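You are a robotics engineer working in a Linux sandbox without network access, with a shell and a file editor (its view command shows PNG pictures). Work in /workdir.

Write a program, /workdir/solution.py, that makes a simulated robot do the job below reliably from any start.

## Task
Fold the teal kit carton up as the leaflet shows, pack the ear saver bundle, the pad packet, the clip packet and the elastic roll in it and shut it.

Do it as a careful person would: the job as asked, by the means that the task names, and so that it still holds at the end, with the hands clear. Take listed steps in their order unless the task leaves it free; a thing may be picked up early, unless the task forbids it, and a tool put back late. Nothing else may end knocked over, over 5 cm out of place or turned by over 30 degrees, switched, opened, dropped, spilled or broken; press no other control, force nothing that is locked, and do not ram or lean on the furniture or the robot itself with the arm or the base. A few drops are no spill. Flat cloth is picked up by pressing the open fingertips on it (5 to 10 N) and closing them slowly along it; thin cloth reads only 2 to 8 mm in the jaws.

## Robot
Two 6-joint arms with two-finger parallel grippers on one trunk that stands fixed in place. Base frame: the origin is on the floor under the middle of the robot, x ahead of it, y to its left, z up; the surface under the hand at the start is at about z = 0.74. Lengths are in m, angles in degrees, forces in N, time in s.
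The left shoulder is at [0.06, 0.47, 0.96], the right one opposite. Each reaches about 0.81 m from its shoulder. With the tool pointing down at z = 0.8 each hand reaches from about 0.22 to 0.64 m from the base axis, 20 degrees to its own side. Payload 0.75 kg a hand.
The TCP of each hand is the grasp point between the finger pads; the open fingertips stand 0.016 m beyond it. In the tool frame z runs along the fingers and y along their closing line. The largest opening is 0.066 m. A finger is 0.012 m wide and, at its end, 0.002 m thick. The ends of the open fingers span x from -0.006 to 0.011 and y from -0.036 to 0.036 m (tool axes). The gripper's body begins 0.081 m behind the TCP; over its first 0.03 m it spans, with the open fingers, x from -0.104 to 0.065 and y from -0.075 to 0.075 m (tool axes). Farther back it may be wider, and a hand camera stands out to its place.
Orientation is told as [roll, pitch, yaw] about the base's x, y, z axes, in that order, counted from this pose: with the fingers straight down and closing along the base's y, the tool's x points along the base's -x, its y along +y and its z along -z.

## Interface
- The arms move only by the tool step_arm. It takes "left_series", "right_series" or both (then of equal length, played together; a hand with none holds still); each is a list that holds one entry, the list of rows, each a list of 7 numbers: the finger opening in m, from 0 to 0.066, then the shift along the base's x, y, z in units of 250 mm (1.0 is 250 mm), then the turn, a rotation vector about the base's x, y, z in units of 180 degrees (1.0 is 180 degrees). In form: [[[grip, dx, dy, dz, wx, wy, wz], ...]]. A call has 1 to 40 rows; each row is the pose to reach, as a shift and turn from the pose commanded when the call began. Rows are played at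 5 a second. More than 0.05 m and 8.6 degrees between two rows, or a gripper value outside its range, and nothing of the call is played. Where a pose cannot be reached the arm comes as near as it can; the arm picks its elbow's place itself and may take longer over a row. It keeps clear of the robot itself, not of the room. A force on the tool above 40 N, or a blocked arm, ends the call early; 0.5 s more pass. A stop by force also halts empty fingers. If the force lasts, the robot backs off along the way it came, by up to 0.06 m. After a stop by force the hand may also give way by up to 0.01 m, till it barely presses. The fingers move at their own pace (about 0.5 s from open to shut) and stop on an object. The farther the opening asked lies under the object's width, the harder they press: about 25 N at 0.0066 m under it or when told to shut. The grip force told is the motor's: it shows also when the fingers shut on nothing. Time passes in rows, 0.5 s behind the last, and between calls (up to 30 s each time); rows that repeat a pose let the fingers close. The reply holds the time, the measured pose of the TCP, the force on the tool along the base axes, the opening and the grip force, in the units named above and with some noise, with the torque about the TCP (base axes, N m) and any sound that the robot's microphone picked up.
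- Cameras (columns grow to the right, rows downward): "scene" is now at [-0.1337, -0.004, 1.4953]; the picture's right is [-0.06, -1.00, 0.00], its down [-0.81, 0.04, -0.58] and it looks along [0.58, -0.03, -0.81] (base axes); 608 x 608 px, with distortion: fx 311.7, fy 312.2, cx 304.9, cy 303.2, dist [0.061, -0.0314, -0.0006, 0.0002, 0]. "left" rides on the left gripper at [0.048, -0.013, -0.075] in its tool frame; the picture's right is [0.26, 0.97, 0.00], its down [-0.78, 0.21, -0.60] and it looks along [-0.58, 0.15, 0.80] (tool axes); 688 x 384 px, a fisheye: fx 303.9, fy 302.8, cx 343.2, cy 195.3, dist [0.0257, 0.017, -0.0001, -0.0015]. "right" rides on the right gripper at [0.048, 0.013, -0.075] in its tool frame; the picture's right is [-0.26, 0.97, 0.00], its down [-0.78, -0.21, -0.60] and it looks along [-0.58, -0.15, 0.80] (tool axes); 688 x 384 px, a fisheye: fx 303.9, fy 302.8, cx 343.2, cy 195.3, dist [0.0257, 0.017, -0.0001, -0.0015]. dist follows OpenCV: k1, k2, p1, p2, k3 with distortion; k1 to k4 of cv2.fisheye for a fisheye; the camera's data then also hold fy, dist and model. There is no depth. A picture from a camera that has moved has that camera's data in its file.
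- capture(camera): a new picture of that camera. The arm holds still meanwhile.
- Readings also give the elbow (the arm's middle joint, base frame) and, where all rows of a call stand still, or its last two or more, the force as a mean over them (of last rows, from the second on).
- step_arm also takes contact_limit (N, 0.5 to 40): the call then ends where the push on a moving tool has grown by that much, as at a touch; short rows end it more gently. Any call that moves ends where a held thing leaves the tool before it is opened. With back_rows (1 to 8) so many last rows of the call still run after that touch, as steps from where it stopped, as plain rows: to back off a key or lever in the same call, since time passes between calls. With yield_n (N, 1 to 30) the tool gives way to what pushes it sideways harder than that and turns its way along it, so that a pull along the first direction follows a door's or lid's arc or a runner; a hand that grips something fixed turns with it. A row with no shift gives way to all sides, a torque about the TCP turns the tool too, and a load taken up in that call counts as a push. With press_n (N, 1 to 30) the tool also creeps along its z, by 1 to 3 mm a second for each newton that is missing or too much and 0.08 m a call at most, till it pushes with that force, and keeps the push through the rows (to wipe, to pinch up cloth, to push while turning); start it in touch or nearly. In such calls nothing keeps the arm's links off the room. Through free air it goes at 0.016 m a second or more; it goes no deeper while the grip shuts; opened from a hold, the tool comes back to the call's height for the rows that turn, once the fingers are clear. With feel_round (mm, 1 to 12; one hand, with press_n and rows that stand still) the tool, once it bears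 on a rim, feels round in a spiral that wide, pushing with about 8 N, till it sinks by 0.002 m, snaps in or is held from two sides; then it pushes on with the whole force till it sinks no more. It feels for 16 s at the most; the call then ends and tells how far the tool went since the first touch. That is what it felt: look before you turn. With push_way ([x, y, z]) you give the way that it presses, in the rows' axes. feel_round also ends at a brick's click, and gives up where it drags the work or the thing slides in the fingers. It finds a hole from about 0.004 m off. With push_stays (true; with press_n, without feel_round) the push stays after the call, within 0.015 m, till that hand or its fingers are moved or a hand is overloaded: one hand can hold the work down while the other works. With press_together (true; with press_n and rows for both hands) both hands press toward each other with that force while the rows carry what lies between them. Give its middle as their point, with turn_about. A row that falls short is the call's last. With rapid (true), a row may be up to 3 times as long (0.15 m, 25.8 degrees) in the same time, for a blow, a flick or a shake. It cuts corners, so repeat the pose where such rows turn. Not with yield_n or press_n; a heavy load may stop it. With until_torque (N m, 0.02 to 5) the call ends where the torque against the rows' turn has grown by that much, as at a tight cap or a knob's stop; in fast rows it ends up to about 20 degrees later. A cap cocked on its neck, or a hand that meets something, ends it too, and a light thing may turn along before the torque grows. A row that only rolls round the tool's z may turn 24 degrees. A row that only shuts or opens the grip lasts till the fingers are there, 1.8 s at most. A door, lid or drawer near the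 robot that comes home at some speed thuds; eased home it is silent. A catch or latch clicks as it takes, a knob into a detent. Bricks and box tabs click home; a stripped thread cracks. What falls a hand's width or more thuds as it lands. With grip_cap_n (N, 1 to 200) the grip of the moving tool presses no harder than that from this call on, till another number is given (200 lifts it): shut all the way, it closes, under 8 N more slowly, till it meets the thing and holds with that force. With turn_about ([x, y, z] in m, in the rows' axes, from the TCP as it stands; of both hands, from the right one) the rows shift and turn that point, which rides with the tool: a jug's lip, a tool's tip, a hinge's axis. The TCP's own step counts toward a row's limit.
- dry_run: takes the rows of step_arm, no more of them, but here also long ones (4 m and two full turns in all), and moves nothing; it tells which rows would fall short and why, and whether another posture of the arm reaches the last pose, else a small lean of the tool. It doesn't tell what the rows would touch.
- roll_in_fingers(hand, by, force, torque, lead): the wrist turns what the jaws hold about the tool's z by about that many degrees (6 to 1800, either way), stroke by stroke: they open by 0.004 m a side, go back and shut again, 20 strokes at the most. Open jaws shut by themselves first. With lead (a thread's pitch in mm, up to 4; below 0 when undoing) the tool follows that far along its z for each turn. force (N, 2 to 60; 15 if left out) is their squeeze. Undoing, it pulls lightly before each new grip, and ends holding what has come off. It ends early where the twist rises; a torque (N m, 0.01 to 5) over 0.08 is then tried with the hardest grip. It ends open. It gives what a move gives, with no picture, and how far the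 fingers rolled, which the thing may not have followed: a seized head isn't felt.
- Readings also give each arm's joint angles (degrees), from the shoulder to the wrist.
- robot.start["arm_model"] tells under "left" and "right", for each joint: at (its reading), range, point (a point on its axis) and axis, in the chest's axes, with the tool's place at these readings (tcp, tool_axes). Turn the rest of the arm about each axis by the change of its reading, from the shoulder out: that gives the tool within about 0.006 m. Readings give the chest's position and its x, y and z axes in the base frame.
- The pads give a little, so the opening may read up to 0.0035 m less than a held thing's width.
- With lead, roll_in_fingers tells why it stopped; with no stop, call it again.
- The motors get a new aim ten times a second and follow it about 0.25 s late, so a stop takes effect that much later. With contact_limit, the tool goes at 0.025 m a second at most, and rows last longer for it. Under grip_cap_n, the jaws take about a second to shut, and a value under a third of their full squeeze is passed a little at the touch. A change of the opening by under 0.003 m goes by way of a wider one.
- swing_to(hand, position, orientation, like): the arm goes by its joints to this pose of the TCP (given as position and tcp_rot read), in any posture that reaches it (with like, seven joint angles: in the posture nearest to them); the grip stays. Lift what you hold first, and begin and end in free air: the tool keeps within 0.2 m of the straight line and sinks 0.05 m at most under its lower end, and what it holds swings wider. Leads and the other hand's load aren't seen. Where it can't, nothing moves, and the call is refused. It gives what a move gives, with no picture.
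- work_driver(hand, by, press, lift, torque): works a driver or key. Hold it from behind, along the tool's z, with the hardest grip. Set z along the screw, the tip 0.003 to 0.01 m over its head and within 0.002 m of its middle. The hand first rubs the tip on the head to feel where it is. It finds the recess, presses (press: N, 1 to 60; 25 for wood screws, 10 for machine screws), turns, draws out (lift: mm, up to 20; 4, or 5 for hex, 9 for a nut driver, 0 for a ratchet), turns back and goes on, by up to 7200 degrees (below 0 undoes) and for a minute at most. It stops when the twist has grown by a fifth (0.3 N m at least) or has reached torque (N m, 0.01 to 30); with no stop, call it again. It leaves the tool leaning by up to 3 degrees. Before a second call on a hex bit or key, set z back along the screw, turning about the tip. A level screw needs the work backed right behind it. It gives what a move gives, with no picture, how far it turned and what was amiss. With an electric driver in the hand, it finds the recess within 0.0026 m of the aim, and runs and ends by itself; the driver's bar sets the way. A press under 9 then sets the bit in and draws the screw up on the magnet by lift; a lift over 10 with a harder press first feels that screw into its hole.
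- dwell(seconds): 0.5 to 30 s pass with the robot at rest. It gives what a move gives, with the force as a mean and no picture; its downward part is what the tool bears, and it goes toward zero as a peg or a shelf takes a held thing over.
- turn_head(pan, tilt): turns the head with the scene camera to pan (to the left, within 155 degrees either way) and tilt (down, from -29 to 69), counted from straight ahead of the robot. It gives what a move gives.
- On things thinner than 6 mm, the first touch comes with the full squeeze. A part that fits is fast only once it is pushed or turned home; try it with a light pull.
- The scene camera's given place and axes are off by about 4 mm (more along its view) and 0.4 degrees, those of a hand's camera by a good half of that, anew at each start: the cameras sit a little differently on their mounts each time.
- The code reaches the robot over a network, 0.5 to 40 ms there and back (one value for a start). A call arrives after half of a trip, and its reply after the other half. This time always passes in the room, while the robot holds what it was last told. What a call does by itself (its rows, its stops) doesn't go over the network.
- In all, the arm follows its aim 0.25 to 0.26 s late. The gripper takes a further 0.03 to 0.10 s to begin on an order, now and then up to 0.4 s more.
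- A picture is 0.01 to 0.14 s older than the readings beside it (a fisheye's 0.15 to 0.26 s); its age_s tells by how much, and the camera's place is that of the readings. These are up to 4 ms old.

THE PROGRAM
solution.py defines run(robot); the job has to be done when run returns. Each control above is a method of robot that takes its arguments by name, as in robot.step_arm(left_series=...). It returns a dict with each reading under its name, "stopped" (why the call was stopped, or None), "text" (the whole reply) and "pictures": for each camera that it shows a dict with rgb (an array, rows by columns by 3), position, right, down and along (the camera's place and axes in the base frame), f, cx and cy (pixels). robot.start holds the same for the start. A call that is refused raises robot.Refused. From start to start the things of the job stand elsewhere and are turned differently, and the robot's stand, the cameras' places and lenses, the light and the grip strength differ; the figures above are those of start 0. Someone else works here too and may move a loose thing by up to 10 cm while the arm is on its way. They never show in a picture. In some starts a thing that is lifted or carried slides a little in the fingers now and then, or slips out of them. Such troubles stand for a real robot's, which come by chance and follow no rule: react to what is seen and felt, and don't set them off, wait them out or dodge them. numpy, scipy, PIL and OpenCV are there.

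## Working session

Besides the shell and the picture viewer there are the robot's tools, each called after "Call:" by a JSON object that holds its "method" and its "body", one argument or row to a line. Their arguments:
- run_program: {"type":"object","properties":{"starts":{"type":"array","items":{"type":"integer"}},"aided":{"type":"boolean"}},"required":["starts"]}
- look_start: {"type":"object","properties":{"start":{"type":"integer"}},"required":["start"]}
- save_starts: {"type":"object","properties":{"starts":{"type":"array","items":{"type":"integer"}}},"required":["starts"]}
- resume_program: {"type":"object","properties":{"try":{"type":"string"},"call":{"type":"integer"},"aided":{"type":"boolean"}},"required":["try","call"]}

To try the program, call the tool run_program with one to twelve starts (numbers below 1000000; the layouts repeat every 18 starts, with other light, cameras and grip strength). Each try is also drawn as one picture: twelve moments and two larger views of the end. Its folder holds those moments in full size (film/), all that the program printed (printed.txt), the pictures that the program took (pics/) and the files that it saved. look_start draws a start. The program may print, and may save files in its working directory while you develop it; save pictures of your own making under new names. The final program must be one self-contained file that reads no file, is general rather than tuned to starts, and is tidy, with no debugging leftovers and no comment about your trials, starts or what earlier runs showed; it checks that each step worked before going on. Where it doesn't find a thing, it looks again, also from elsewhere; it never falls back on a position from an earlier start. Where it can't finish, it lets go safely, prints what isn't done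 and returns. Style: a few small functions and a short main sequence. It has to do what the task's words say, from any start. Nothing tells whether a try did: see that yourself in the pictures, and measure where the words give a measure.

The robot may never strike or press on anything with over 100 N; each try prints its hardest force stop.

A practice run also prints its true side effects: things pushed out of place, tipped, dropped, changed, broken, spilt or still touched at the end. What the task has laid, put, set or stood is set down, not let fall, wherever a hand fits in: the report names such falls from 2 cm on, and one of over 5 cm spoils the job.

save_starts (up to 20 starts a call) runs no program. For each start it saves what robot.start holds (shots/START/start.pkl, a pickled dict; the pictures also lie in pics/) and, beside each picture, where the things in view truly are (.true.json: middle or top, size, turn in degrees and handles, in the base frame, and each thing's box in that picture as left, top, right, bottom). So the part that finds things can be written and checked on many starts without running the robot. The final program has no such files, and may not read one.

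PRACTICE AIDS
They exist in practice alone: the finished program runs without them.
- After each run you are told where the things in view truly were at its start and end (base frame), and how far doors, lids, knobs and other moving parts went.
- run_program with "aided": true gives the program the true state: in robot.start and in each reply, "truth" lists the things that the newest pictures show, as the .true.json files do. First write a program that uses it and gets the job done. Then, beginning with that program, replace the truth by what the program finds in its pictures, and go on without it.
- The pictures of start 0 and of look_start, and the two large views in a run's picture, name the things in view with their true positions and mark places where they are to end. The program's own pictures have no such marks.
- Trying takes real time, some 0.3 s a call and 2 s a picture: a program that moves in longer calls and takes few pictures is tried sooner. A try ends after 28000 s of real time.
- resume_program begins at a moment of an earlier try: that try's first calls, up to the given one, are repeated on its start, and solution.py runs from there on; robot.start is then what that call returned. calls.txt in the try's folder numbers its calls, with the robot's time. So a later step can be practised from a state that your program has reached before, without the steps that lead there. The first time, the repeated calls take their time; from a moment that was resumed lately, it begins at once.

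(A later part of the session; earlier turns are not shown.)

Call:
{"method": "look_start", "body": {
  "start": 3
}}

```text
clock: 0.0
left_position: [0.3491, 0.0531, 0.9788]
left_tcp_rot: [0.6, 0.6, -0.1]
left_contact_force: [-0.2, -0.6, 0.0]
left_moment: [0.05, -0.01, -0.02]
left_width: 0.066
left_grip_force: 0.1
left_joint angles: [55.2, 32.2, 0.0, 58.4, 0.2, 90.2, 55.0]
left_elbow: [0.1801, 0.297, 1.182]
right_position: [0.3965, -0.3374, 1.0769]
right_tcp_rot: [-0.1, 0.5, 0.1]
right_contact_force: [-0.6, -0.5, 0.1]
right_moment: [-0.01, -0.04, 0.03]
right_width: 0.066
right_grip_force: 0.0
right_joint angles: [21.5, 0.9, 0.0, 85.7, 0.1, 93.9, 21.4]
right_elbow: [0.12, -0.446, 1.2589]
chest position: [-0.0001, 0.0, 0.9601]
chest axes: [[1.0, 0.0, 0.0], [0.0, 1.0, 0.0], [0.0, 0.0, 1.0]]
head pan, tilt: [-2.2, 61.2]
pictures: runs/002_start3/pics/000_scene.png, runs/002_start3/pics/000_right.png, runs/002_start3/pics/000_left.png
```

```bash
cd /workdir; cat > solution.py <<'E'
import numpy as np
from scipy.spatial.transform import Rotation as Rot
def rot(r,h): return Rot.from_euler('xyz',r[h+'_tcp_rot'],degrees=True)
def move(robot,r,h,p,rpy,g=0.066):
    d=np.array(p)-np.array(r[h+'_position'])
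    w=(Rot.from_euler('xyz',rpy,degrees=True)*rot(r,h).inv()).as_rotvec(degrees=True)
    n=int(max(np.linalg.norm(d)/0.03,np.linalg.norm(w)/6))+1
    rows=[[g,*(d*k/n/0.25),*(w*k/n/180)] for k in range(1,n+1)]
    r=robot.step_arm(**{h+'_series':[rows]})
    print(p,rpy); print(r['text']); print(list(r.keys()), list(r['pictures'].keys()))
    return r
def run(robot):
    r=robot.start
    print([a for a in dir(robot) if not a.startswith('_')])
    r=move(robot,r,'right',[0.45,-0.27,0.98],[0,-25,-5])
    r=robot.capture(camera='right'); print(r['text'])
    for y,x,z in [(-0.15,0.53,0.96),(-0.25,0.51,0.96),(-0.36,0.49,0.96),(-0.34,0.47,0.85),(-0.24,0.49,0.85),(-0.14,0.51,0.85)]:
        r=move(robot,r,'right',[x+0.03,y,z],[0,-25,-5])
        r=robot.capture(camera='right')
    for y in (-0.15,-0.3,-0.5):
        r=move(robot,r,'right',[0.36,y,0.9],[0,25,0])
        r=robot.capture(camera='right')
        for t in r.get('truth',[]): print(t)
E
```

```text
(no output)
```

Call:
{"method": "run_program", "body": {
  "starts": [3],
  "aided": true
}}

```text
start 3: the program crashed; ended at 2 s after 2 calls; force stops 0; side effects: none; picture: runs/003_start3/film.png
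truly, at the start (base frame, m): teal kit carton middle [0.389, -0.296, 0.741], turned 169.0 degrees; ear saver bundle middle [0.234, 0.028, 0.75], turned -80.0 degrees; teal kit carton inside top [0.389, -0.298, 0.743], turned 169.0 degrees; pad packet middle [0.474, 0.028, 0.751], turned -176.0 degrees; clip packet middle [0.318, 0.253, 0.751], turned -86.0 degrees; elastic roll middle [0.369, 0.02, 0.75], turned 156.0 degrees; teal kit carton inner wall middle [0.426, -0.112, 0.741], turned to 0.0 degrees (shut 90.0, open 0.0); teal kit carton wall top middle [0.421, -0.141, 0.741], turned to -0.0 degrees (shut 90.0, open 0.0); teal kit carton right front ear middle [0.294, -0.147, 0.741], turned to -0.0 degrees (shut 90.0, open 0.0); teal kit carton front wall middle [0.415, -0.17, 0.741], turned to -0.0 degrees (shut 90.0, open 0.0); teal kit carton back wall middle [0.364, -0.422, 0.741], turned to -0.0 degrees (shut 90.0, open 0.0); teal kit carton left side middle [0.51, -0.32, 0.741], turned to 0.0 degrees (shut 90.0, open 0.0); wide pad middle [0.195, 0.28, 0.749], turned -85.0 degrees; teal kit carton left back ear middle [0.485, -0.445, 0.741], turned to 0.0 degrees (shut 90.0, open 0.0); teal kit carton right side middle [0.269, -0.272, 0.741], turned to 0.0 degrees (shut 90.0, open 0.0); leaflet middle [0.668, -0.303, 0.873], turned -104.0 degrees
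truly, at the end (base frame, m): teal kit carton middle [0.389, -0.296, 0.741], turned 169.0 degrees; ear saver bundle middle [0.234, 0.028, 0.75], turned -80.0 degrees; teal kit carton inside top [0.389, -0.298, 0.743], turned 169.0 degrees; pad packet middle [0.474, 0.028, 0.751], turned -176.0 degrees; clip packet middle [0.318, 0.253, 0.751], turned -86.0 degrees; elastic roll middle [0.369, 0.02, 0.75], turned 156.0 degrees; teal kit carton left side middle [0.51, -0.32, 0.741], turned to 0.0 degrees (shut 90.0, open 0.0); teal kit carton front wall middle [0.415, -0.17, 0.741], turned to -0.0 degrees (shut 90.0, open 0.0); leaflet middle [0.668, -0.303, 0.873], turned -104.0 degrees; teal kit carton left front ear middle [0.535, -0.195, 0.741], turned to -0.0 degrees (shut 90.0, open 0.0); teal kit carton wall top middle [0.421, -0.141, 0.741], turned to -0.0 degrees (shut 90.0, open 0.0); teal kit carton inner wall middle [0.426, -0.112, 0.741], turned to 0.0 degrees (shut 90.0, open 0.0); teal kit carton back wall middle [0.364, -0.422, 0.741], turned to -0.0 degrees (shut 90.0, open 0.0); teal kit carton left back ear middle [0.485, -0.445, 0.741], turned to 0.0 degrees (shut 90.0, open 0.0); teal kit carton right side middle [0.269, -0.272, 0.741], turned to 0.0 degrees (shut 90.0, open 0.0); teal kit carton right front ear middle [0.294, -0.147, 0.741], turned to -0.0 degrees (shut 90.0, open 0.0)
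truly, parts that move: teal kit carton inner wall turns from 90 (shut) to 0 (open) degrees: 0 at the start, 0 to 0 on the way, 0 at the end; teal kit carton wall top turns from 90 (shut) to 0 (open) degrees: -0 at the start, -0 to -0 on the way, -0 at the end; teal kit carton right front ear turns from 90 (shut) to 0 (open) degrees: -0 at the start, -0 to -0 on the way, -0 at the end; teal kit carton front wall turns from 90 (shut) to 0 (open) degrees: -0 at the start, -0 to -0 on the way, -0 at the end; teal kit carton back wall turns from 90 (shut) to 0 (open) degrees: -0 at the start, -0 to -0 on the way, -0 at the end; teal kit carton left side turns from 90 (shut) to 0 (open) degrees: 0 at the start, 0 to 0 on the way, 0 at the end; teal kit carton left back ear turns from 90 (shut) to 0 (open) degrees: 0 at the start, 0 to 0 on the way, 0 at the end; teal kit carton right side turns from 90 (shut) to 0 (open) degrees: 0 at the start, 0 to 0 on the way, 0 at the end
['Refused', 'start']
[0.45, -0.27, 0.98] [0, -25, -5]
clock: 1.6
left_position: [0.3493, 0.0531, 0.979]
left_tcp_rot: [0.6, 0.5, -0.1]
left_contact_force: [-5.8, 9.5, -5.9]
left_moment: [-0.28, -0.08, -0.01]
left_width: 0.066
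left_grip_force: 0.2
left_joint angles: [55.2, 32.2, 0.0, 58.4, 0.1, 90.2, 55.1]
left_elbow: [0.1801, 0.297, 1.182]
right_position: [0.4485, -0.2714, 0.9855]
right_tcp_rot: [0.4, -25.3, -5.0]
right_contact_force: [1.0, 0.5, 5.7]
right_moment: [-0.04, 0.19, -0.08]
right_width: 0.066
right_grip_force: 0.1
right_joint angles: [34.0, 3.9, 0.0, 103.4, -19.1, 53.9, 47.7]
right_elbow: [0.1259, -0.425, 1.255]
right joints allow a turn about the tool's z of: [120.0, -220.0]
chest position: [-0.0001, 0.0, 0.9601]
chest axes: [[1.0, 0.0, 0.0], [0.0, 1.0, 0.0], [0.0, 0.0, 1.0]]
head pan, tilt: [-2.2, 61.2]
['stopped', 'text', 'clock', 'left_position', 'left_tcp_rot', 'left_contact_force', 'left_moment', 'left_width', 'left_grip_force', 'left_joint angles', 'left_elbow', 'right_position', 'right_tcp_rot', 'right_contact_force', 'right_moment', 'right_width', 'right_grip_force', 'right_joint angles', 'right_elbow', "right joints allow a turn about the tool's z of", 'chest position', 'chest axes', 'head pan, tilt', 'truth', 'pictures'] []
taken
Traceback (most recent call last):
  File "solution.py", line 18, in run
    r=move(robot,r,'right',[x+0.03,y,z],[0,-25,-5])
  File "solution.py", line 5, in move
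    d=np.array(p)-np.array(r[h+'_position'])
                           ~^^^^^^^^^^^^^^^
KeyError: 'right_position'
```

```bash
cd /workdir; sed -i 's/r=robot.capture/c=robot.capture/; s/for t in r.get/print(c.keys())\n        for t in c.get/' solution.py; ls -R runs/003_start3; cat runs/003_start3/calls.txt
```

```text
runs/003_start3:
calls.txt
film
film.png
pics
printed.txt
solution.py

runs/003_start3/film:
00_0s.png
01_0s.png
02_0s.png
03_0s.png
04_0s.png
05_0s.png
06_2s.png
07_2s.png
08_2s.png
09_2s.png
10_2s.png
11_2s.png

runs/003_start3/pics:
000_left.json
000_left.png
000_right.json
000_right.png
000_scene.json
000_scene.png
002_right.json
002_right.png
1 1.6 s step_arm
2 1.6 s capture
```

Call:
{"method": "run_program", "body": {
  "starts": [3],
  "aided": true
}}

```text
start 3: the program ran to its end; ended at 16 s after 20 calls; force stops 0; side effects: none; picture: runs/004_start3/film.png
truly, at the start (base frame, m): teal kit carton middle [0.389, -0.296, 0.741], turned 169.0 degrees; ear saver bundle middle [0.234, 0.028, 0.75], turned -80.0 degrees; teal kit carton inside top [0.389, -0.298, 0.743], turned 169.0 degrees; pad packet middle [0.474, 0.028, 0.751], turned -176.0 degrees; clip packet middle [0.318, 0.253, 0.751], turned -86.0 degrees; elastic roll middle [0.369, 0.02, 0.75], turned 156.0 degrees; teal kit carton inner wall middle [0.426, -0.112, 0.741], turned to 0.0 degrees (shut 90.0, open 0.0); teal kit carton wall top middle [0.421, -0.141, 0.741], turned to -0.0 degrees (shut 90.0, open 0.0); teal kit carton right front ear middle [0.294, -0.147, 0.741], turned to -0.0 degrees (shut 90.0, open 0.0); teal kit carton front wall middle [0.415, -0.17, 0.741], turned to -0.0 degrees (shut 90.0, open 0.0); teal kit carton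 back wall middle [0.364, -0.422, 0.741], turned to -0.0 degrees (shut 90.0, open 0.0); teal kit carton left side middle [0.51, -0.32, 0.741], turned to 0.0 degrees (shut 90.0, open 0.0); wide pad middle [0.195, 0.28, 0.749], turned -85.0 degrees; teal kit carton left back ear middle [0.485, -0.445, 0.741], turned to 0.0 degrees (shut 90.0, open 0.0); teal kit carton right side middle [0.269, -0.272, 0.741], turned to 0.0 degrees (shut 90.0, open 0.0); leaflet middle [0.668, -0.303, 0.873], turned -104.0 degrees
truly, at the end (base frame, m): teal kit carton middle [0.389, -0.296, 0.741], turned 169.0 degrees; ear saver bundle middle [0.234, 0.028, 0.75], turned -80.0 degrees; teal kit carton inside top [0.389, -0.298, 0.743], turned 169.0 degrees; pad packet middle [0.474, 0.028, 0.751], turned -176.0 degrees; clip packet middle [0.318, 0.253, 0.751], turned -86.0 degrees; elastic roll middle [0.369, 0.02, 0.75], turned 156.0 degrees; teal kit carton lid middle [0.34, -0.542, 0.741], turned to 0.0 degrees (shut 90.0, open 0.0); teal kit carton back wall middle [0.364, -0.422, 0.741], turned to -0.0 degrees (shut 90.0, open 0.0); teal kit carton left lid wing middle [0.45, -0.568, 0.741], turned to 0.0 degrees (shut 90.0, open 0.0); teal kit carton right lid wing middle [0.228, -0.523, 0.741], turned to 0.0 degrees (shut 90.0, open 0.0); teal kit carton left back ear middle [0.485, -0.445, 0.741], turned to 0.0 degrees (shut 90.0, open 0.0); teal kit carton right back ear middle [0.244, -0.397, 0.741], turned to 0.0 degrees (shut 90.0, open 0.0); teal kit carton lid flap middle [0.316, -0.658, 0.741], turned to 0.0 degrees (shut 90.0, open 0.0); teal kit carton left side middle [0.51, -0.32, 0.741], turned to 0.0 degrees (shut 90.0, open 0.0); teal kit carton right side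 middle [0.269, -0.272, 0.741], turned to 0.0 degrees (shut 90.0, open 0.0); teal kit carton inner wall middle [0.426, -0.112, 0.741], turned to 0.0 degrees (shut 90.0, open 0.0)
truly, parts that move: teal kit carton inner wall turns from 90 (shut) to 0 (open) degrees: 0 at the start, 0 to 0 on the way, 0 at the end; teal kit carton wall top turns from 90 (shut) to 0 (open) degrees: -0 at the start, -0 to -0 on the way, -0 at the end; teal kit carton right front ear turns from 90 (shut) to 0 (open) degrees: -0 at the start, -0 to -0 on the way, -0 at the end; teal kit carton front wall turns from 90 (shut) to 0 (open) degrees: -0 at the start, -0 to -0 on the way, -0 at the end; teal kit carton back wall turns from 90 (shut) to 0 (open) degrees: -0 at the start, -0 to -0 on the way, -0 at the end; teal kit carton left side turns from 90 (shut) to 0 (open) degrees: 0 at the start, 0 to 0 on the way, 0 at the end; teal kit carton left back ear turns from 90 (shut) to 0 (open) degrees: 0 at the start, 0 to 0 on the way, 0 at the end; teal kit carton right side turns from 90 (shut) to 0 (open) degrees: 0 at the start, 0 to 0 on the way, 0 at the end
entre': [0.474, 0.028, 0.751], 'size': [0.08, 0.048, 0.022], 'yaw': -176.0, 'tilt': 0, 'foot_top_z': [0.74, 0.762]}
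{'name': 'clip packet', 'centre': [0.318, 0.253, 0.751], 'size': [0.056, 0.04, 0.022], 'yaw': -86.0, 'tilt': 0, 'foot_top_z': [0.74, 0.762]}
{'name': 'elastic roll', 'centre': [0.369, 0.02, 0.75], 'size': [0.05, 0.05, 0.02], 'yaw': 156.0, 'tilt': 0, 'foot_top_z': [0.74, 0.76]}
{'name': 'teal kit carton lid', 'centre': [0.34, -0.542, 0.741], 'moves': 'turns', 'axis': [-0.98, 0.2, 0.0], 'pivot': [0.359, -0.448, 0.741], 'now': 0.0, 'shut_open': [90.0, 0.0]}
{'name': 'teal kit carton back wall', 'centre': [0.364, -0.422, 0.741], 'moves': 'turns', 'axis': [-0.98, 0.2, 0.0], 'pivot': [0.369, -0.396, 0.741], 'now': -0.0, 'shut_open': [90.0, 0.0]}
{'name': 'teal kit carton left lid wing', 'centre': [0.45, -0.568, 0.741], 'handles': [[0.463, -0.583, 0.741]], 'moves': 'turns', 'axis': [-0.2, -0.98, 0.0], 'pivot': [0.43, -0.561, 0.741], 'now': 0.0, 'shut_open': [90.0, 0.0]}
{'name': 'teal kit carton right lid wing', 'centre': [0.228, -0.523, 0.741], 'handles': [[0.21, -0.532, 0.741]], 'moves': 'turns', 'axis': [0.2, 0.98, 0.0], 'pivot': [0.25, -0.524, 0.741], 'now': 0.0, 'shut_open': [90.0, 0.0]}
{'name': 'teal kit carton left back ear', 'centre': [0.485, -0.445, 0.741], 'handles': [[0.47, -0.465, 0.741]], 'moves': 'turns', 'axis': [-0.98, 0.2, 0.0], 'pivot': [0.491, -0.417, 0.741], 'now': 0.0, 'shut_open': [90.0, 0.0]}
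{'name': 'teal kit carton right back ear', 'centre': [0.244, -0.397, 0.741], 'handles': [[0.243, -0.42, 0.741]], 'moves': 'turns', 'axis': [-0.98, 0.2, 0.0], 'pivot': [0.249, -0.368, 0.741], 'now': 0.0, 'shut_open': [90.0, 0.0]}
{'name': 'teal kit carton lid flap', 'centre': [0.316, -0.658, 0.741], 'handles': [[0.314, -0.673, 0.741]], 'moves': 'turns', 'axis': [-0.98, 0.2, 0.0], 'pivot': [0.321, -0.637, 0.741], 'now': 0.0, 'shut_open': [90.0, 0.0]}
{'name': 'teal kit carton left side', 'centre': [0.51, -0.32, 0.741], 'moves': 'turns', 'axis': [-0.2, -0.98, 0.0], 'pivot': [0.484, -0.315, 0.741], 'now': 0.0, 'shut_open': [90.0, 0.0]}
{'name': 'teal kit carton right side', 'centre': [0.269, -0.272, 0.741], 'moves': 'turns', 'axis': [0.2, 0.98, 0.0], 'pivot': [0.295, -0.277, 0.741], 'now': 0.0, 'shut_open': [90.0, 0.0]}
{'name': 'teal kit carton inner wall', 'centre': [0.426, -0.112, 0.741], 'handles': [[0.43, -0.094, 0.741]], 'moves': 'turns', 'axis': [0.98, -0.2, 0.0], 'pivot': [0.421, -0.138, 0.741], 'now': 0.0, 'shut_open': [90.0, 0.0]}
```

```bash
cd /workdir; ls runs/004_start3/pics; python3 -c "
import cv2,numpy as np,glob
f=sorted(glob.glob('runs/004_start3/pics/0*_right.png'))[1:]
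ims=[cv2.imread(x)[::-1,::-1] for x in f]
cv2.imwrite('pics/a.png',np.vstack([np.hstack(ims[2*i:2*i+2]) for i in range(5)]))
"
```

```text
000_left.json
000_left.png
000_right.json
000_right.png
000_scene.json
000_scene.png
002_right.json
002_right.png
004_right.json
004_right.png
006_right.json
006_right.png
009_right.json
009_right.png
011_right.json
011_right.png
013_right.json
013_right.png
015_right.json
015_right.png
018_right.json
018_right.png
020_right.json
020_right.png
022_right.json
022_right.png
```

View /workdir/pics/a.png

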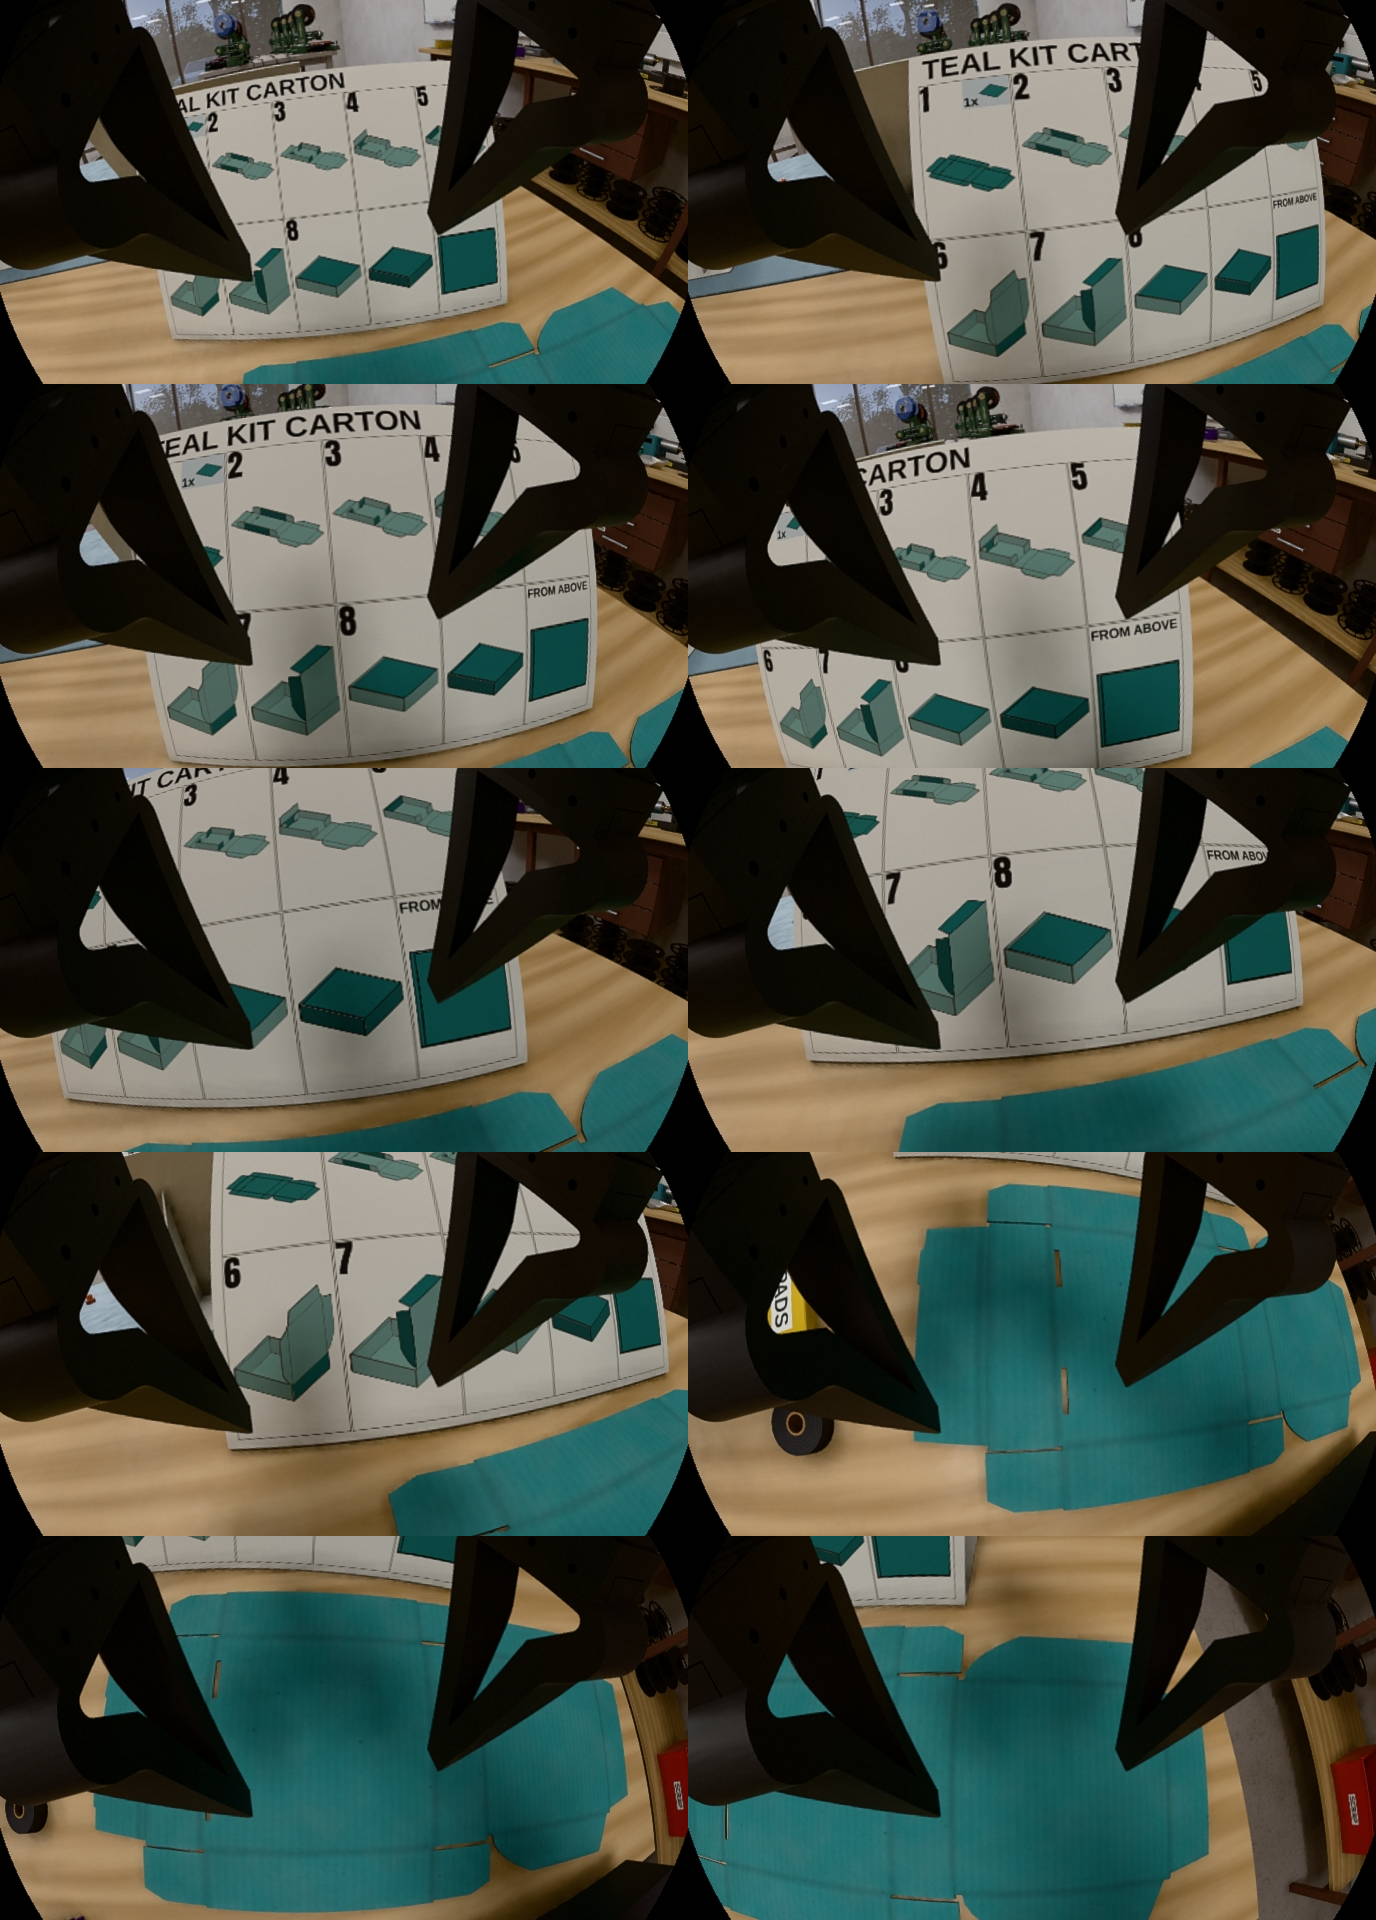

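View /workdir/runs/004_start3/film.png

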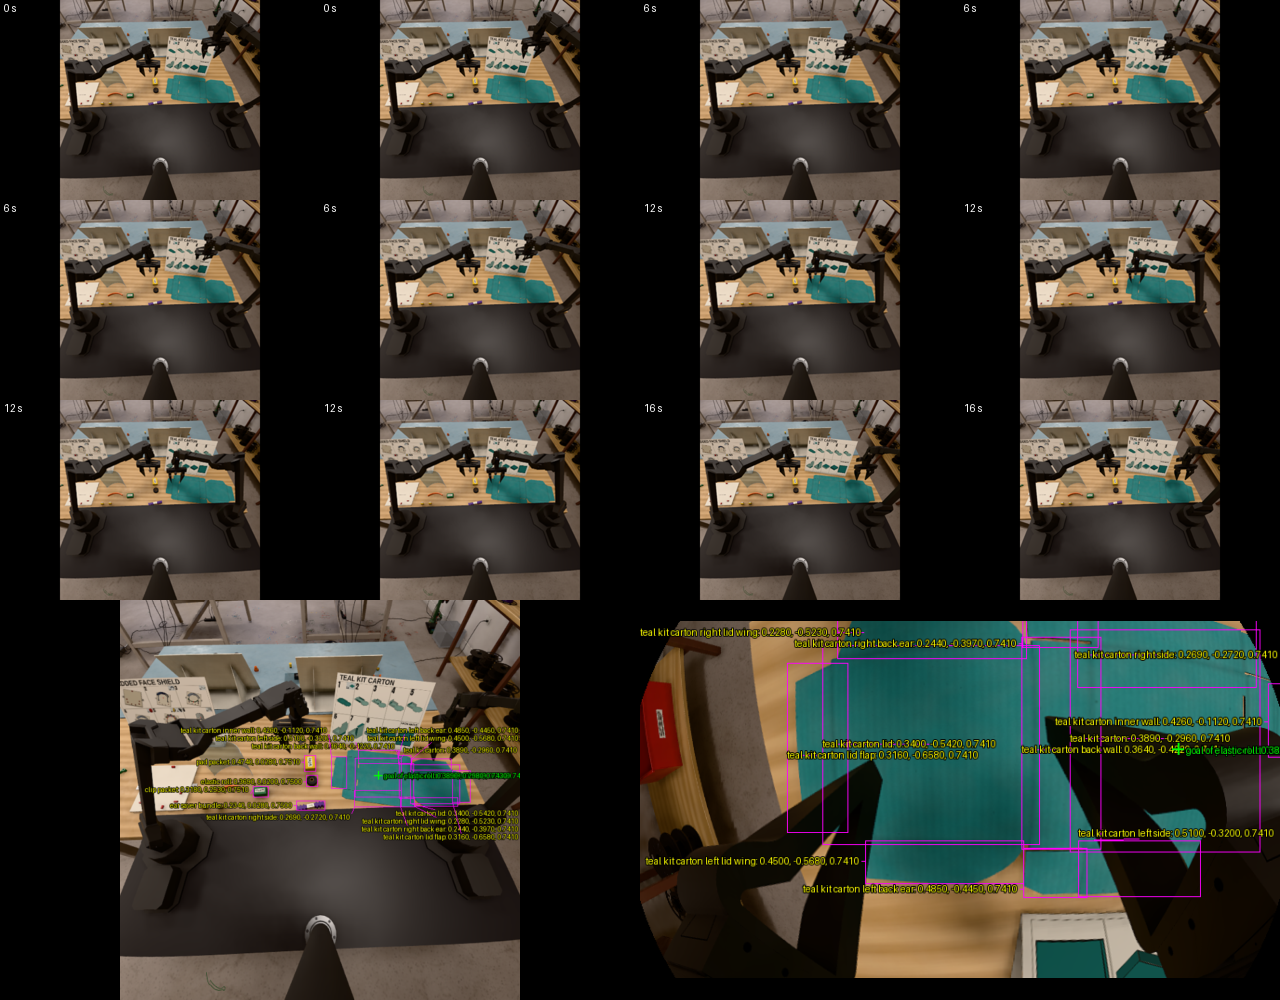

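```bash
cd /workdir; cat > cam.py <<'E'
import numpy as np,cv2,json
def load(path):
    p=json.load(open(path.replace('.png','.json')))
    for k in ['position','right','down','along','dist']: p[k]=np.array(p[k],float)
    p['rgb']=cv2.imread(path)[:,:,::-1].copy()
    return p
def project(p,X):
    X=np.asarray(X,float); d=X-p['position']
    x,y,z=d@p['right'],d@p['down'],d@p['along']
    k=p['dist']
    if p['model']=='fisheye':
        r=np.hypot(x,y)+1e-12; t=np.arctan2(r,z)
        td=t*(1+k[0]*t**2+k[1]*t**4+k[2]*t**6+k[3]*t**8)
        u,v=x/r*td,y/r*td
    else:
        a,b=x/z,y/z; r2=a*a+b*b; s=1+k[0]*r2+k[1]*r2**2+k[4]*r2**3
        u=a*s+2*k[2]*a*b+k[3]*(r2+2*a*a); v=b*s+k[2]*(r2+2*b*b)+2*k[3]*a*b
    return np.stack([p['cx']+p['f']*u,p['cy']+p['fy']*v],-1)
def rectify(p,o,ex,ey,xr,yr,res):
    xs=np.arange(*xr,res); ys=np.arange(*yr,res)
    X=np.array(o)+xs[None,:,None]*np.array(ex)+ys[:,None,None]*np.array(ey)
    uv=project(p,X).astype(np.float32)
    return cv2.remap(p['rgb'],uv[...,0],uv[...,1],cv2.INTER_CUBIC)
E
python3 -c "
import cv2,numpy as np,glob
f=sorted(glob.glob('runs/004_start3/pics/0*_right.png'))[1:]
ims=[cv2.imread(x)[::-1,::-1] for x in f]
def z(i,x,y,w=130,h=100): return cv2.resize(ims[i][y:y+h,x:x+w],(520,400),interpolation=cv2.INTER_CUBIC)
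a=np.vstack([np.hstack([z(2,215,90),z(2,315,85),z(4,265,10)]),np.hstack([z(4,360,0),z(6,210,120,170,131),z(5,190,120,170,131)]),np.hstack([z(5,305,130),z(4,285,180),z(3,380,270)])])
cv2.imwrite('pics/a.png',np.clip(a*1.4,0,255).astype('uint8'))
from cam import *
y=np.radians(169); ex=np.array([np.cos(y),np.sin(y),0]); ey=np.array([-np.sin(y),np.cos(y),0])
o=[rectify(load(x),[0.389,-0.296,0.743],ey,ex,(-0.25,0.45),(-0.18,0.18),0.0005) for x in f[-3:]]
cv2.imwrite('pics/b.png',np.vstack(o)[:,:,::-1])
"
```

```text
(no output)
```

View /workdir/pics/a.png

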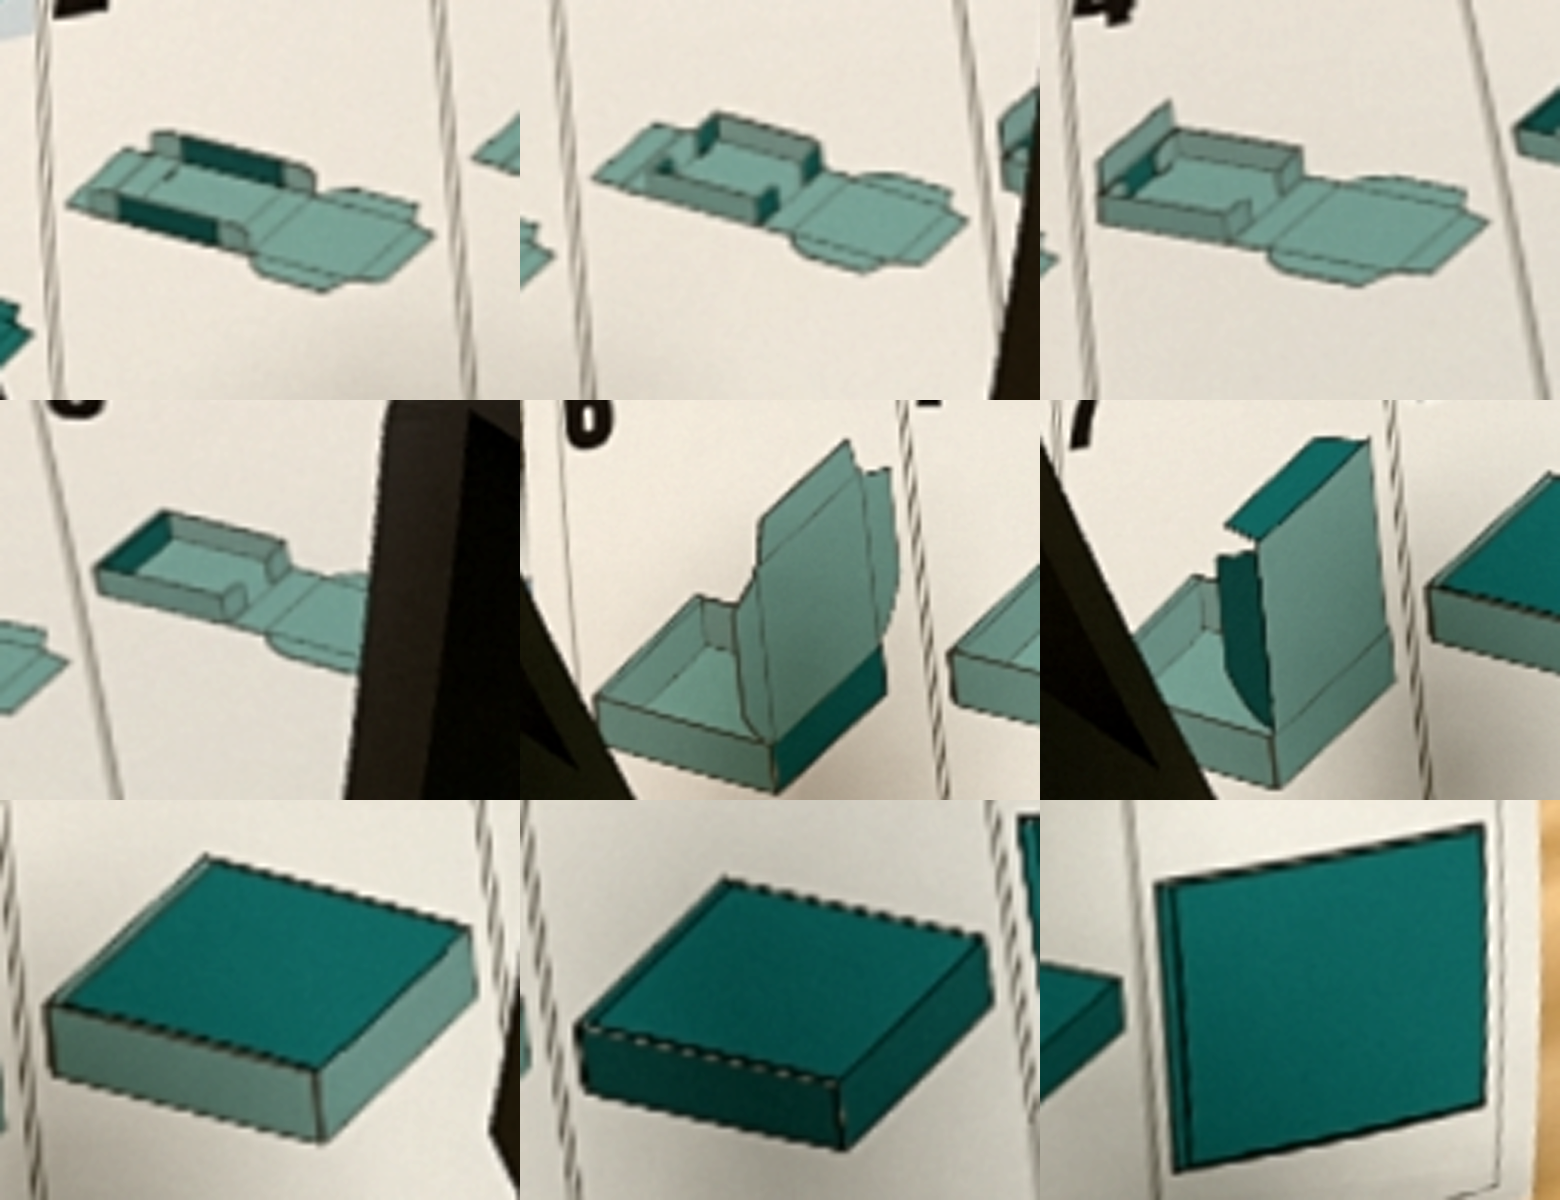

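View /workdir/pics/b.png

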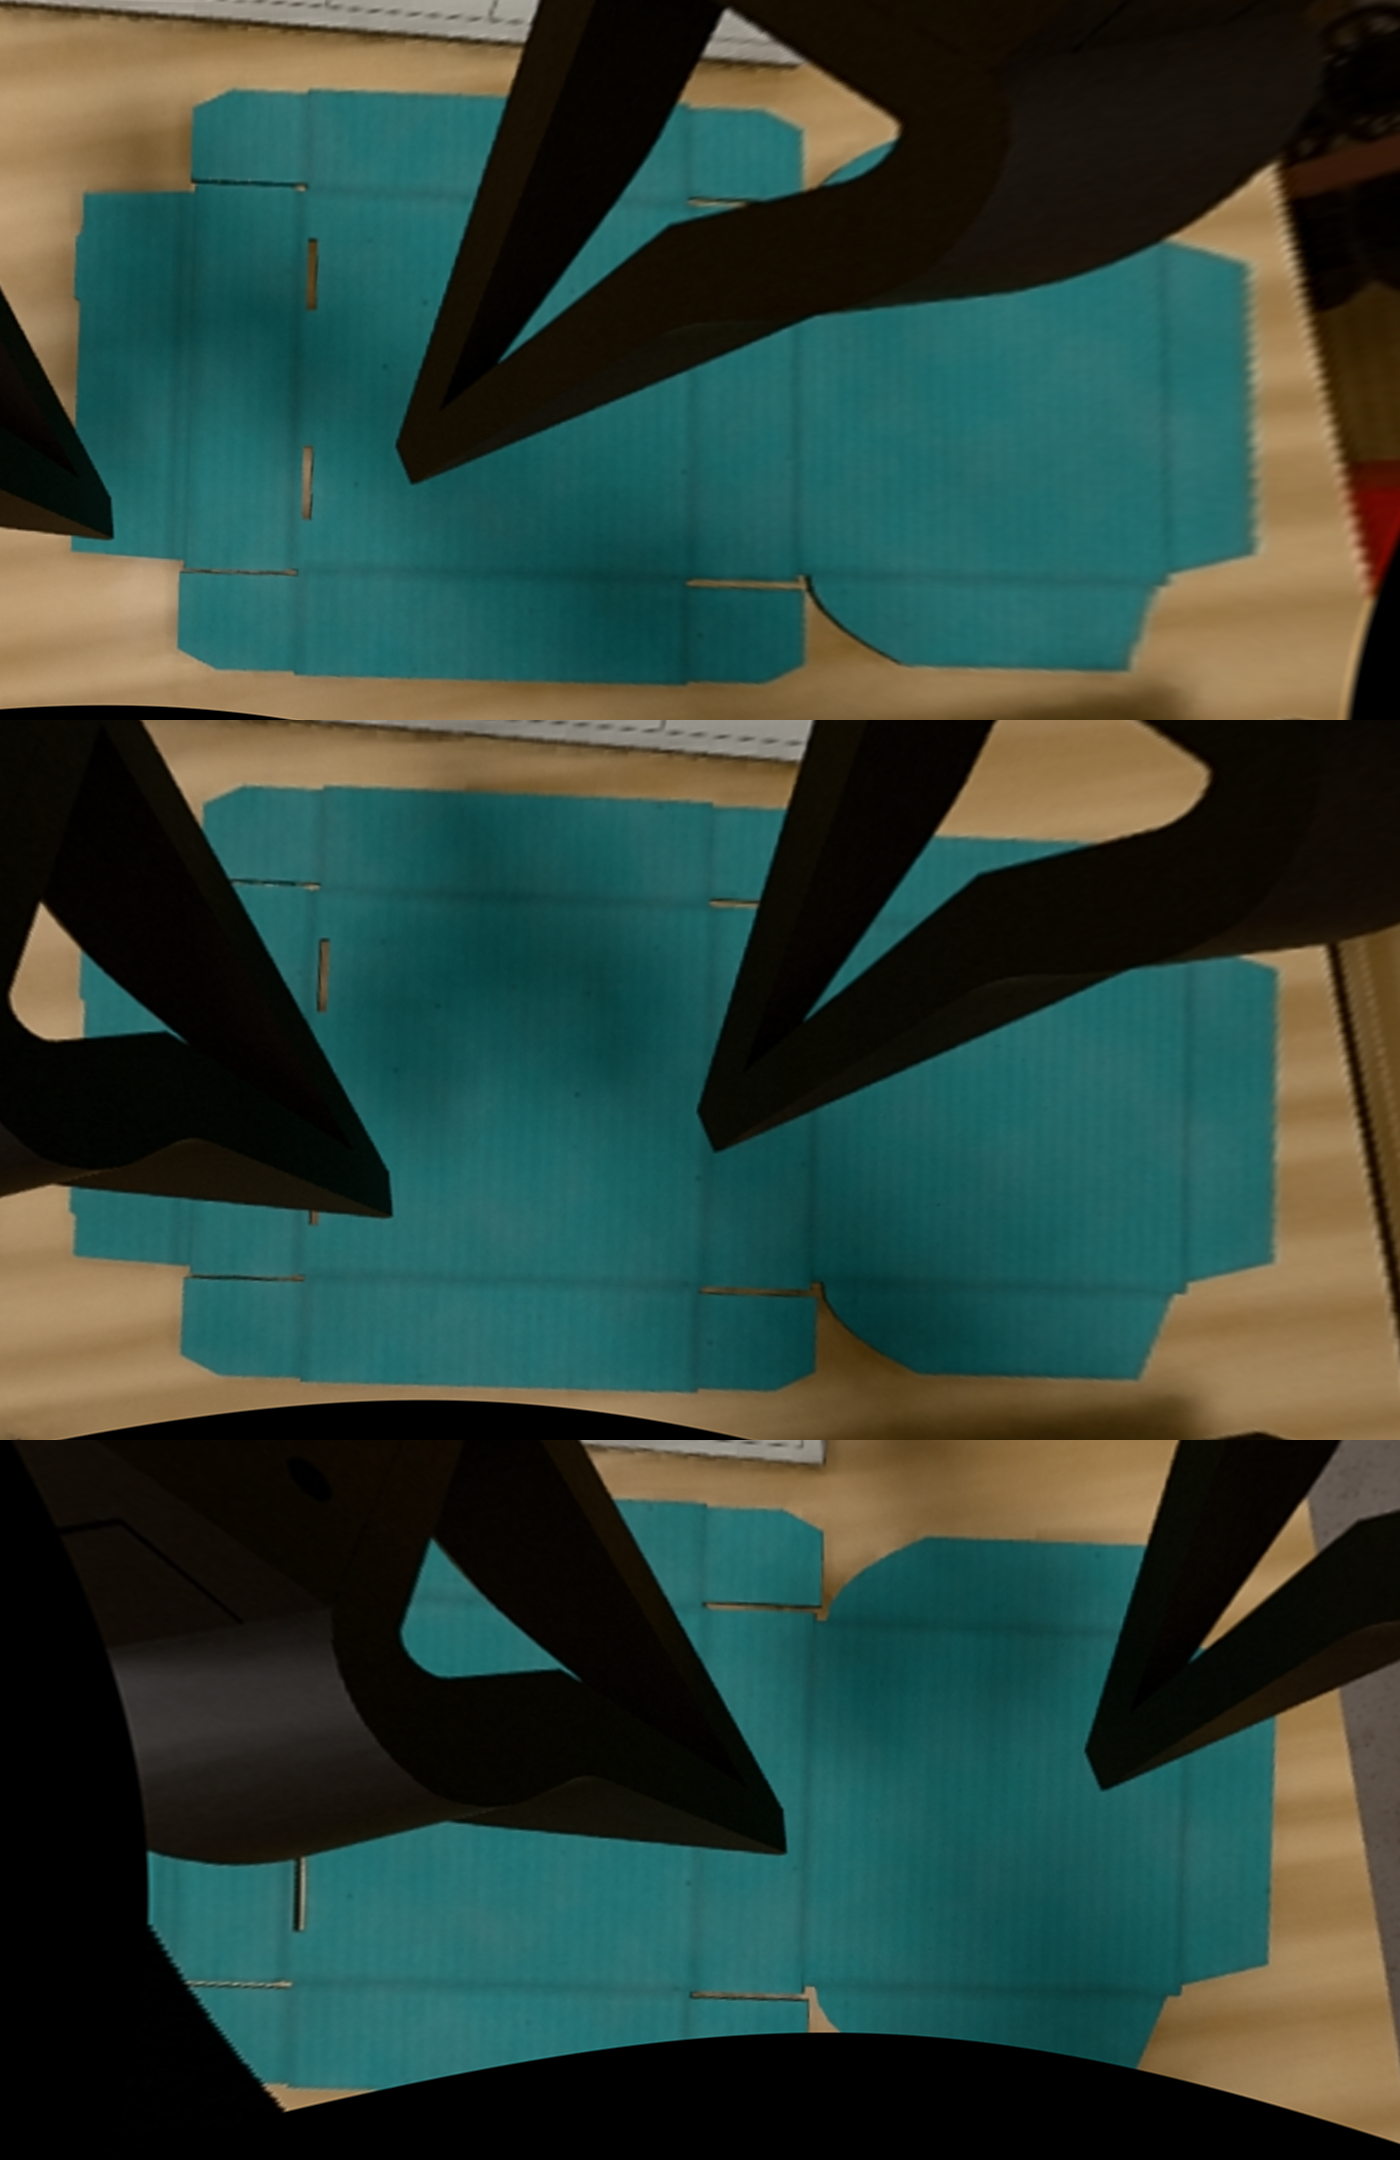

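```bash
cd /workdir; cat > lib0.py <<'E'
import numpy as np, pickle, time
from scipy.spatial.transform import Rotation as Rot, Slerp
DOWN=np.diag([-1.,1.,-1.])
def rpy(r,p,y): return Rot.from_euler('xyz',[r,p,y],degrees=True).as_matrix()@DOWN
LOG=[]
class Bot:
    def __init__(s,robot):
        s.robot=robot; s.r=robot.start; s.cmd={}; s.g={}
        for h in ('left','right'):
            s.cmd[h]=s.pose(h); s.g[h]=s.r[h+'_width']
    def pose(s,h):
        return np.array(s.r[h+'_position']),rpy(*s.r[h+'_tcp_rot'])
    def play(s,paths,**kw):
        n=max(len(v) for v in paths.values())
        for i in range(0,n,40):
            a={}
            for h,v in paths.items():
                v=(v+[v[-1]]*n)[i:min(i+40,n)]
                p0,R0=s.cmd[h]
                a[h+'_series']=[[[float(g),*map(float,(p-p0)/0.25),*map(float,Rot.from_matrix(R@R0.T).as_rotvec()/np.pi)] for p,R,g in v]]
                s.cmd[h]=v[-1][:2]; s.g[h]=v[-1][2]
            s.r=s.robot.step_arm(**a,**kw)
            LOG.append(('move',dict(s.cmd),{k:v for k,v in s.r.items() if k!='pictures'}))
            if s.r['stopped']:
                print('STOP',s.r['stopped'])
                for h in paths: s.cmd[h]=s.pose(h)
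                break
        return s.r
    def line(s,h,p=None,R=None,g=None,v=0.03,w=7,frm=None):
        p0,R0=(frm or s.cmd[h])[:2]
        p=p0 if p is None else np.array(p,float); R=R0 if R is None else R; g=s.g[h] if g is None else g
        rv=Rot.from_matrix(R@R0.T).as_rotvec()
        n=int(max(np.linalg.norm(p-p0)/v,np.degrees(np.linalg.norm(rv))/w))+1
        return [(p0+(p-p0)*k/n,Rot.from_rotvec(rv*k/n).as_matrix()@R0,g) for k in range(1,n+1)]
    def go(s,h,p=None,R=None,g=None,v=0.03,w=7,hold=0,**kw):
        l=s.line(h,p,R,g,v,w)
        return s.play({h:l+[l[-1]]*hold},**kw)
    def pic(s,c):
        r=s.robot.capture(camera=c)
        LOG.append(('pic',c,r,{k:v for k,v in s.r.items() if k!='pictures'}))
        return r
def save(robot): pickle.dump((robot.start,LOG),open('log.pkl','wb'))
E
cat > e1.py <<'E'
def run(robot):
    b=Bot(robot)
    def rep(h):
        p,R=b.pose(h); pc,Rc=b.cmd[h]
        print(b.r['clock'],h,np.round(pc,4),np.round((p-pc)*1000,1),np.round(Rot.from_matrix(R@Rc.T).as_rotvec(degrees=True),1),b.r[h+'_contact_force'],b.r[h+'_joint angles'])
    h='right'
    P=np.array([0.36,-0.12,0.85])
    b.go(h,P,rpy(0,0,0)); rep(h)
    for i in range(3): b.go(h,hold=4); rep(h)
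    for ax in range(3):
        for d in [1,1,1,1,2,2,-1,-1,-1,-1,-2,-2]:
            P=P.copy(); P[ax]+=d*0.001; b.go(h,P); rep(h)
    print(b.r['text'])
    # gripper views
    b.go('left',[0.35,0.03,0.95],rpy(0,-53,-90))
    for g in (0.066,0.0):
        for yaw in (0,45,90,135,180):
            b.go(h,[0.35,-0.12,0.88],rpy(0,0,yaw),g=g); rep(h)
            b.pic('left')
    b.pic('right'); b.pic('scene')
    save(robot)
E
cat lib0.py e1.py > solution.py
```

```text
(no output)
```

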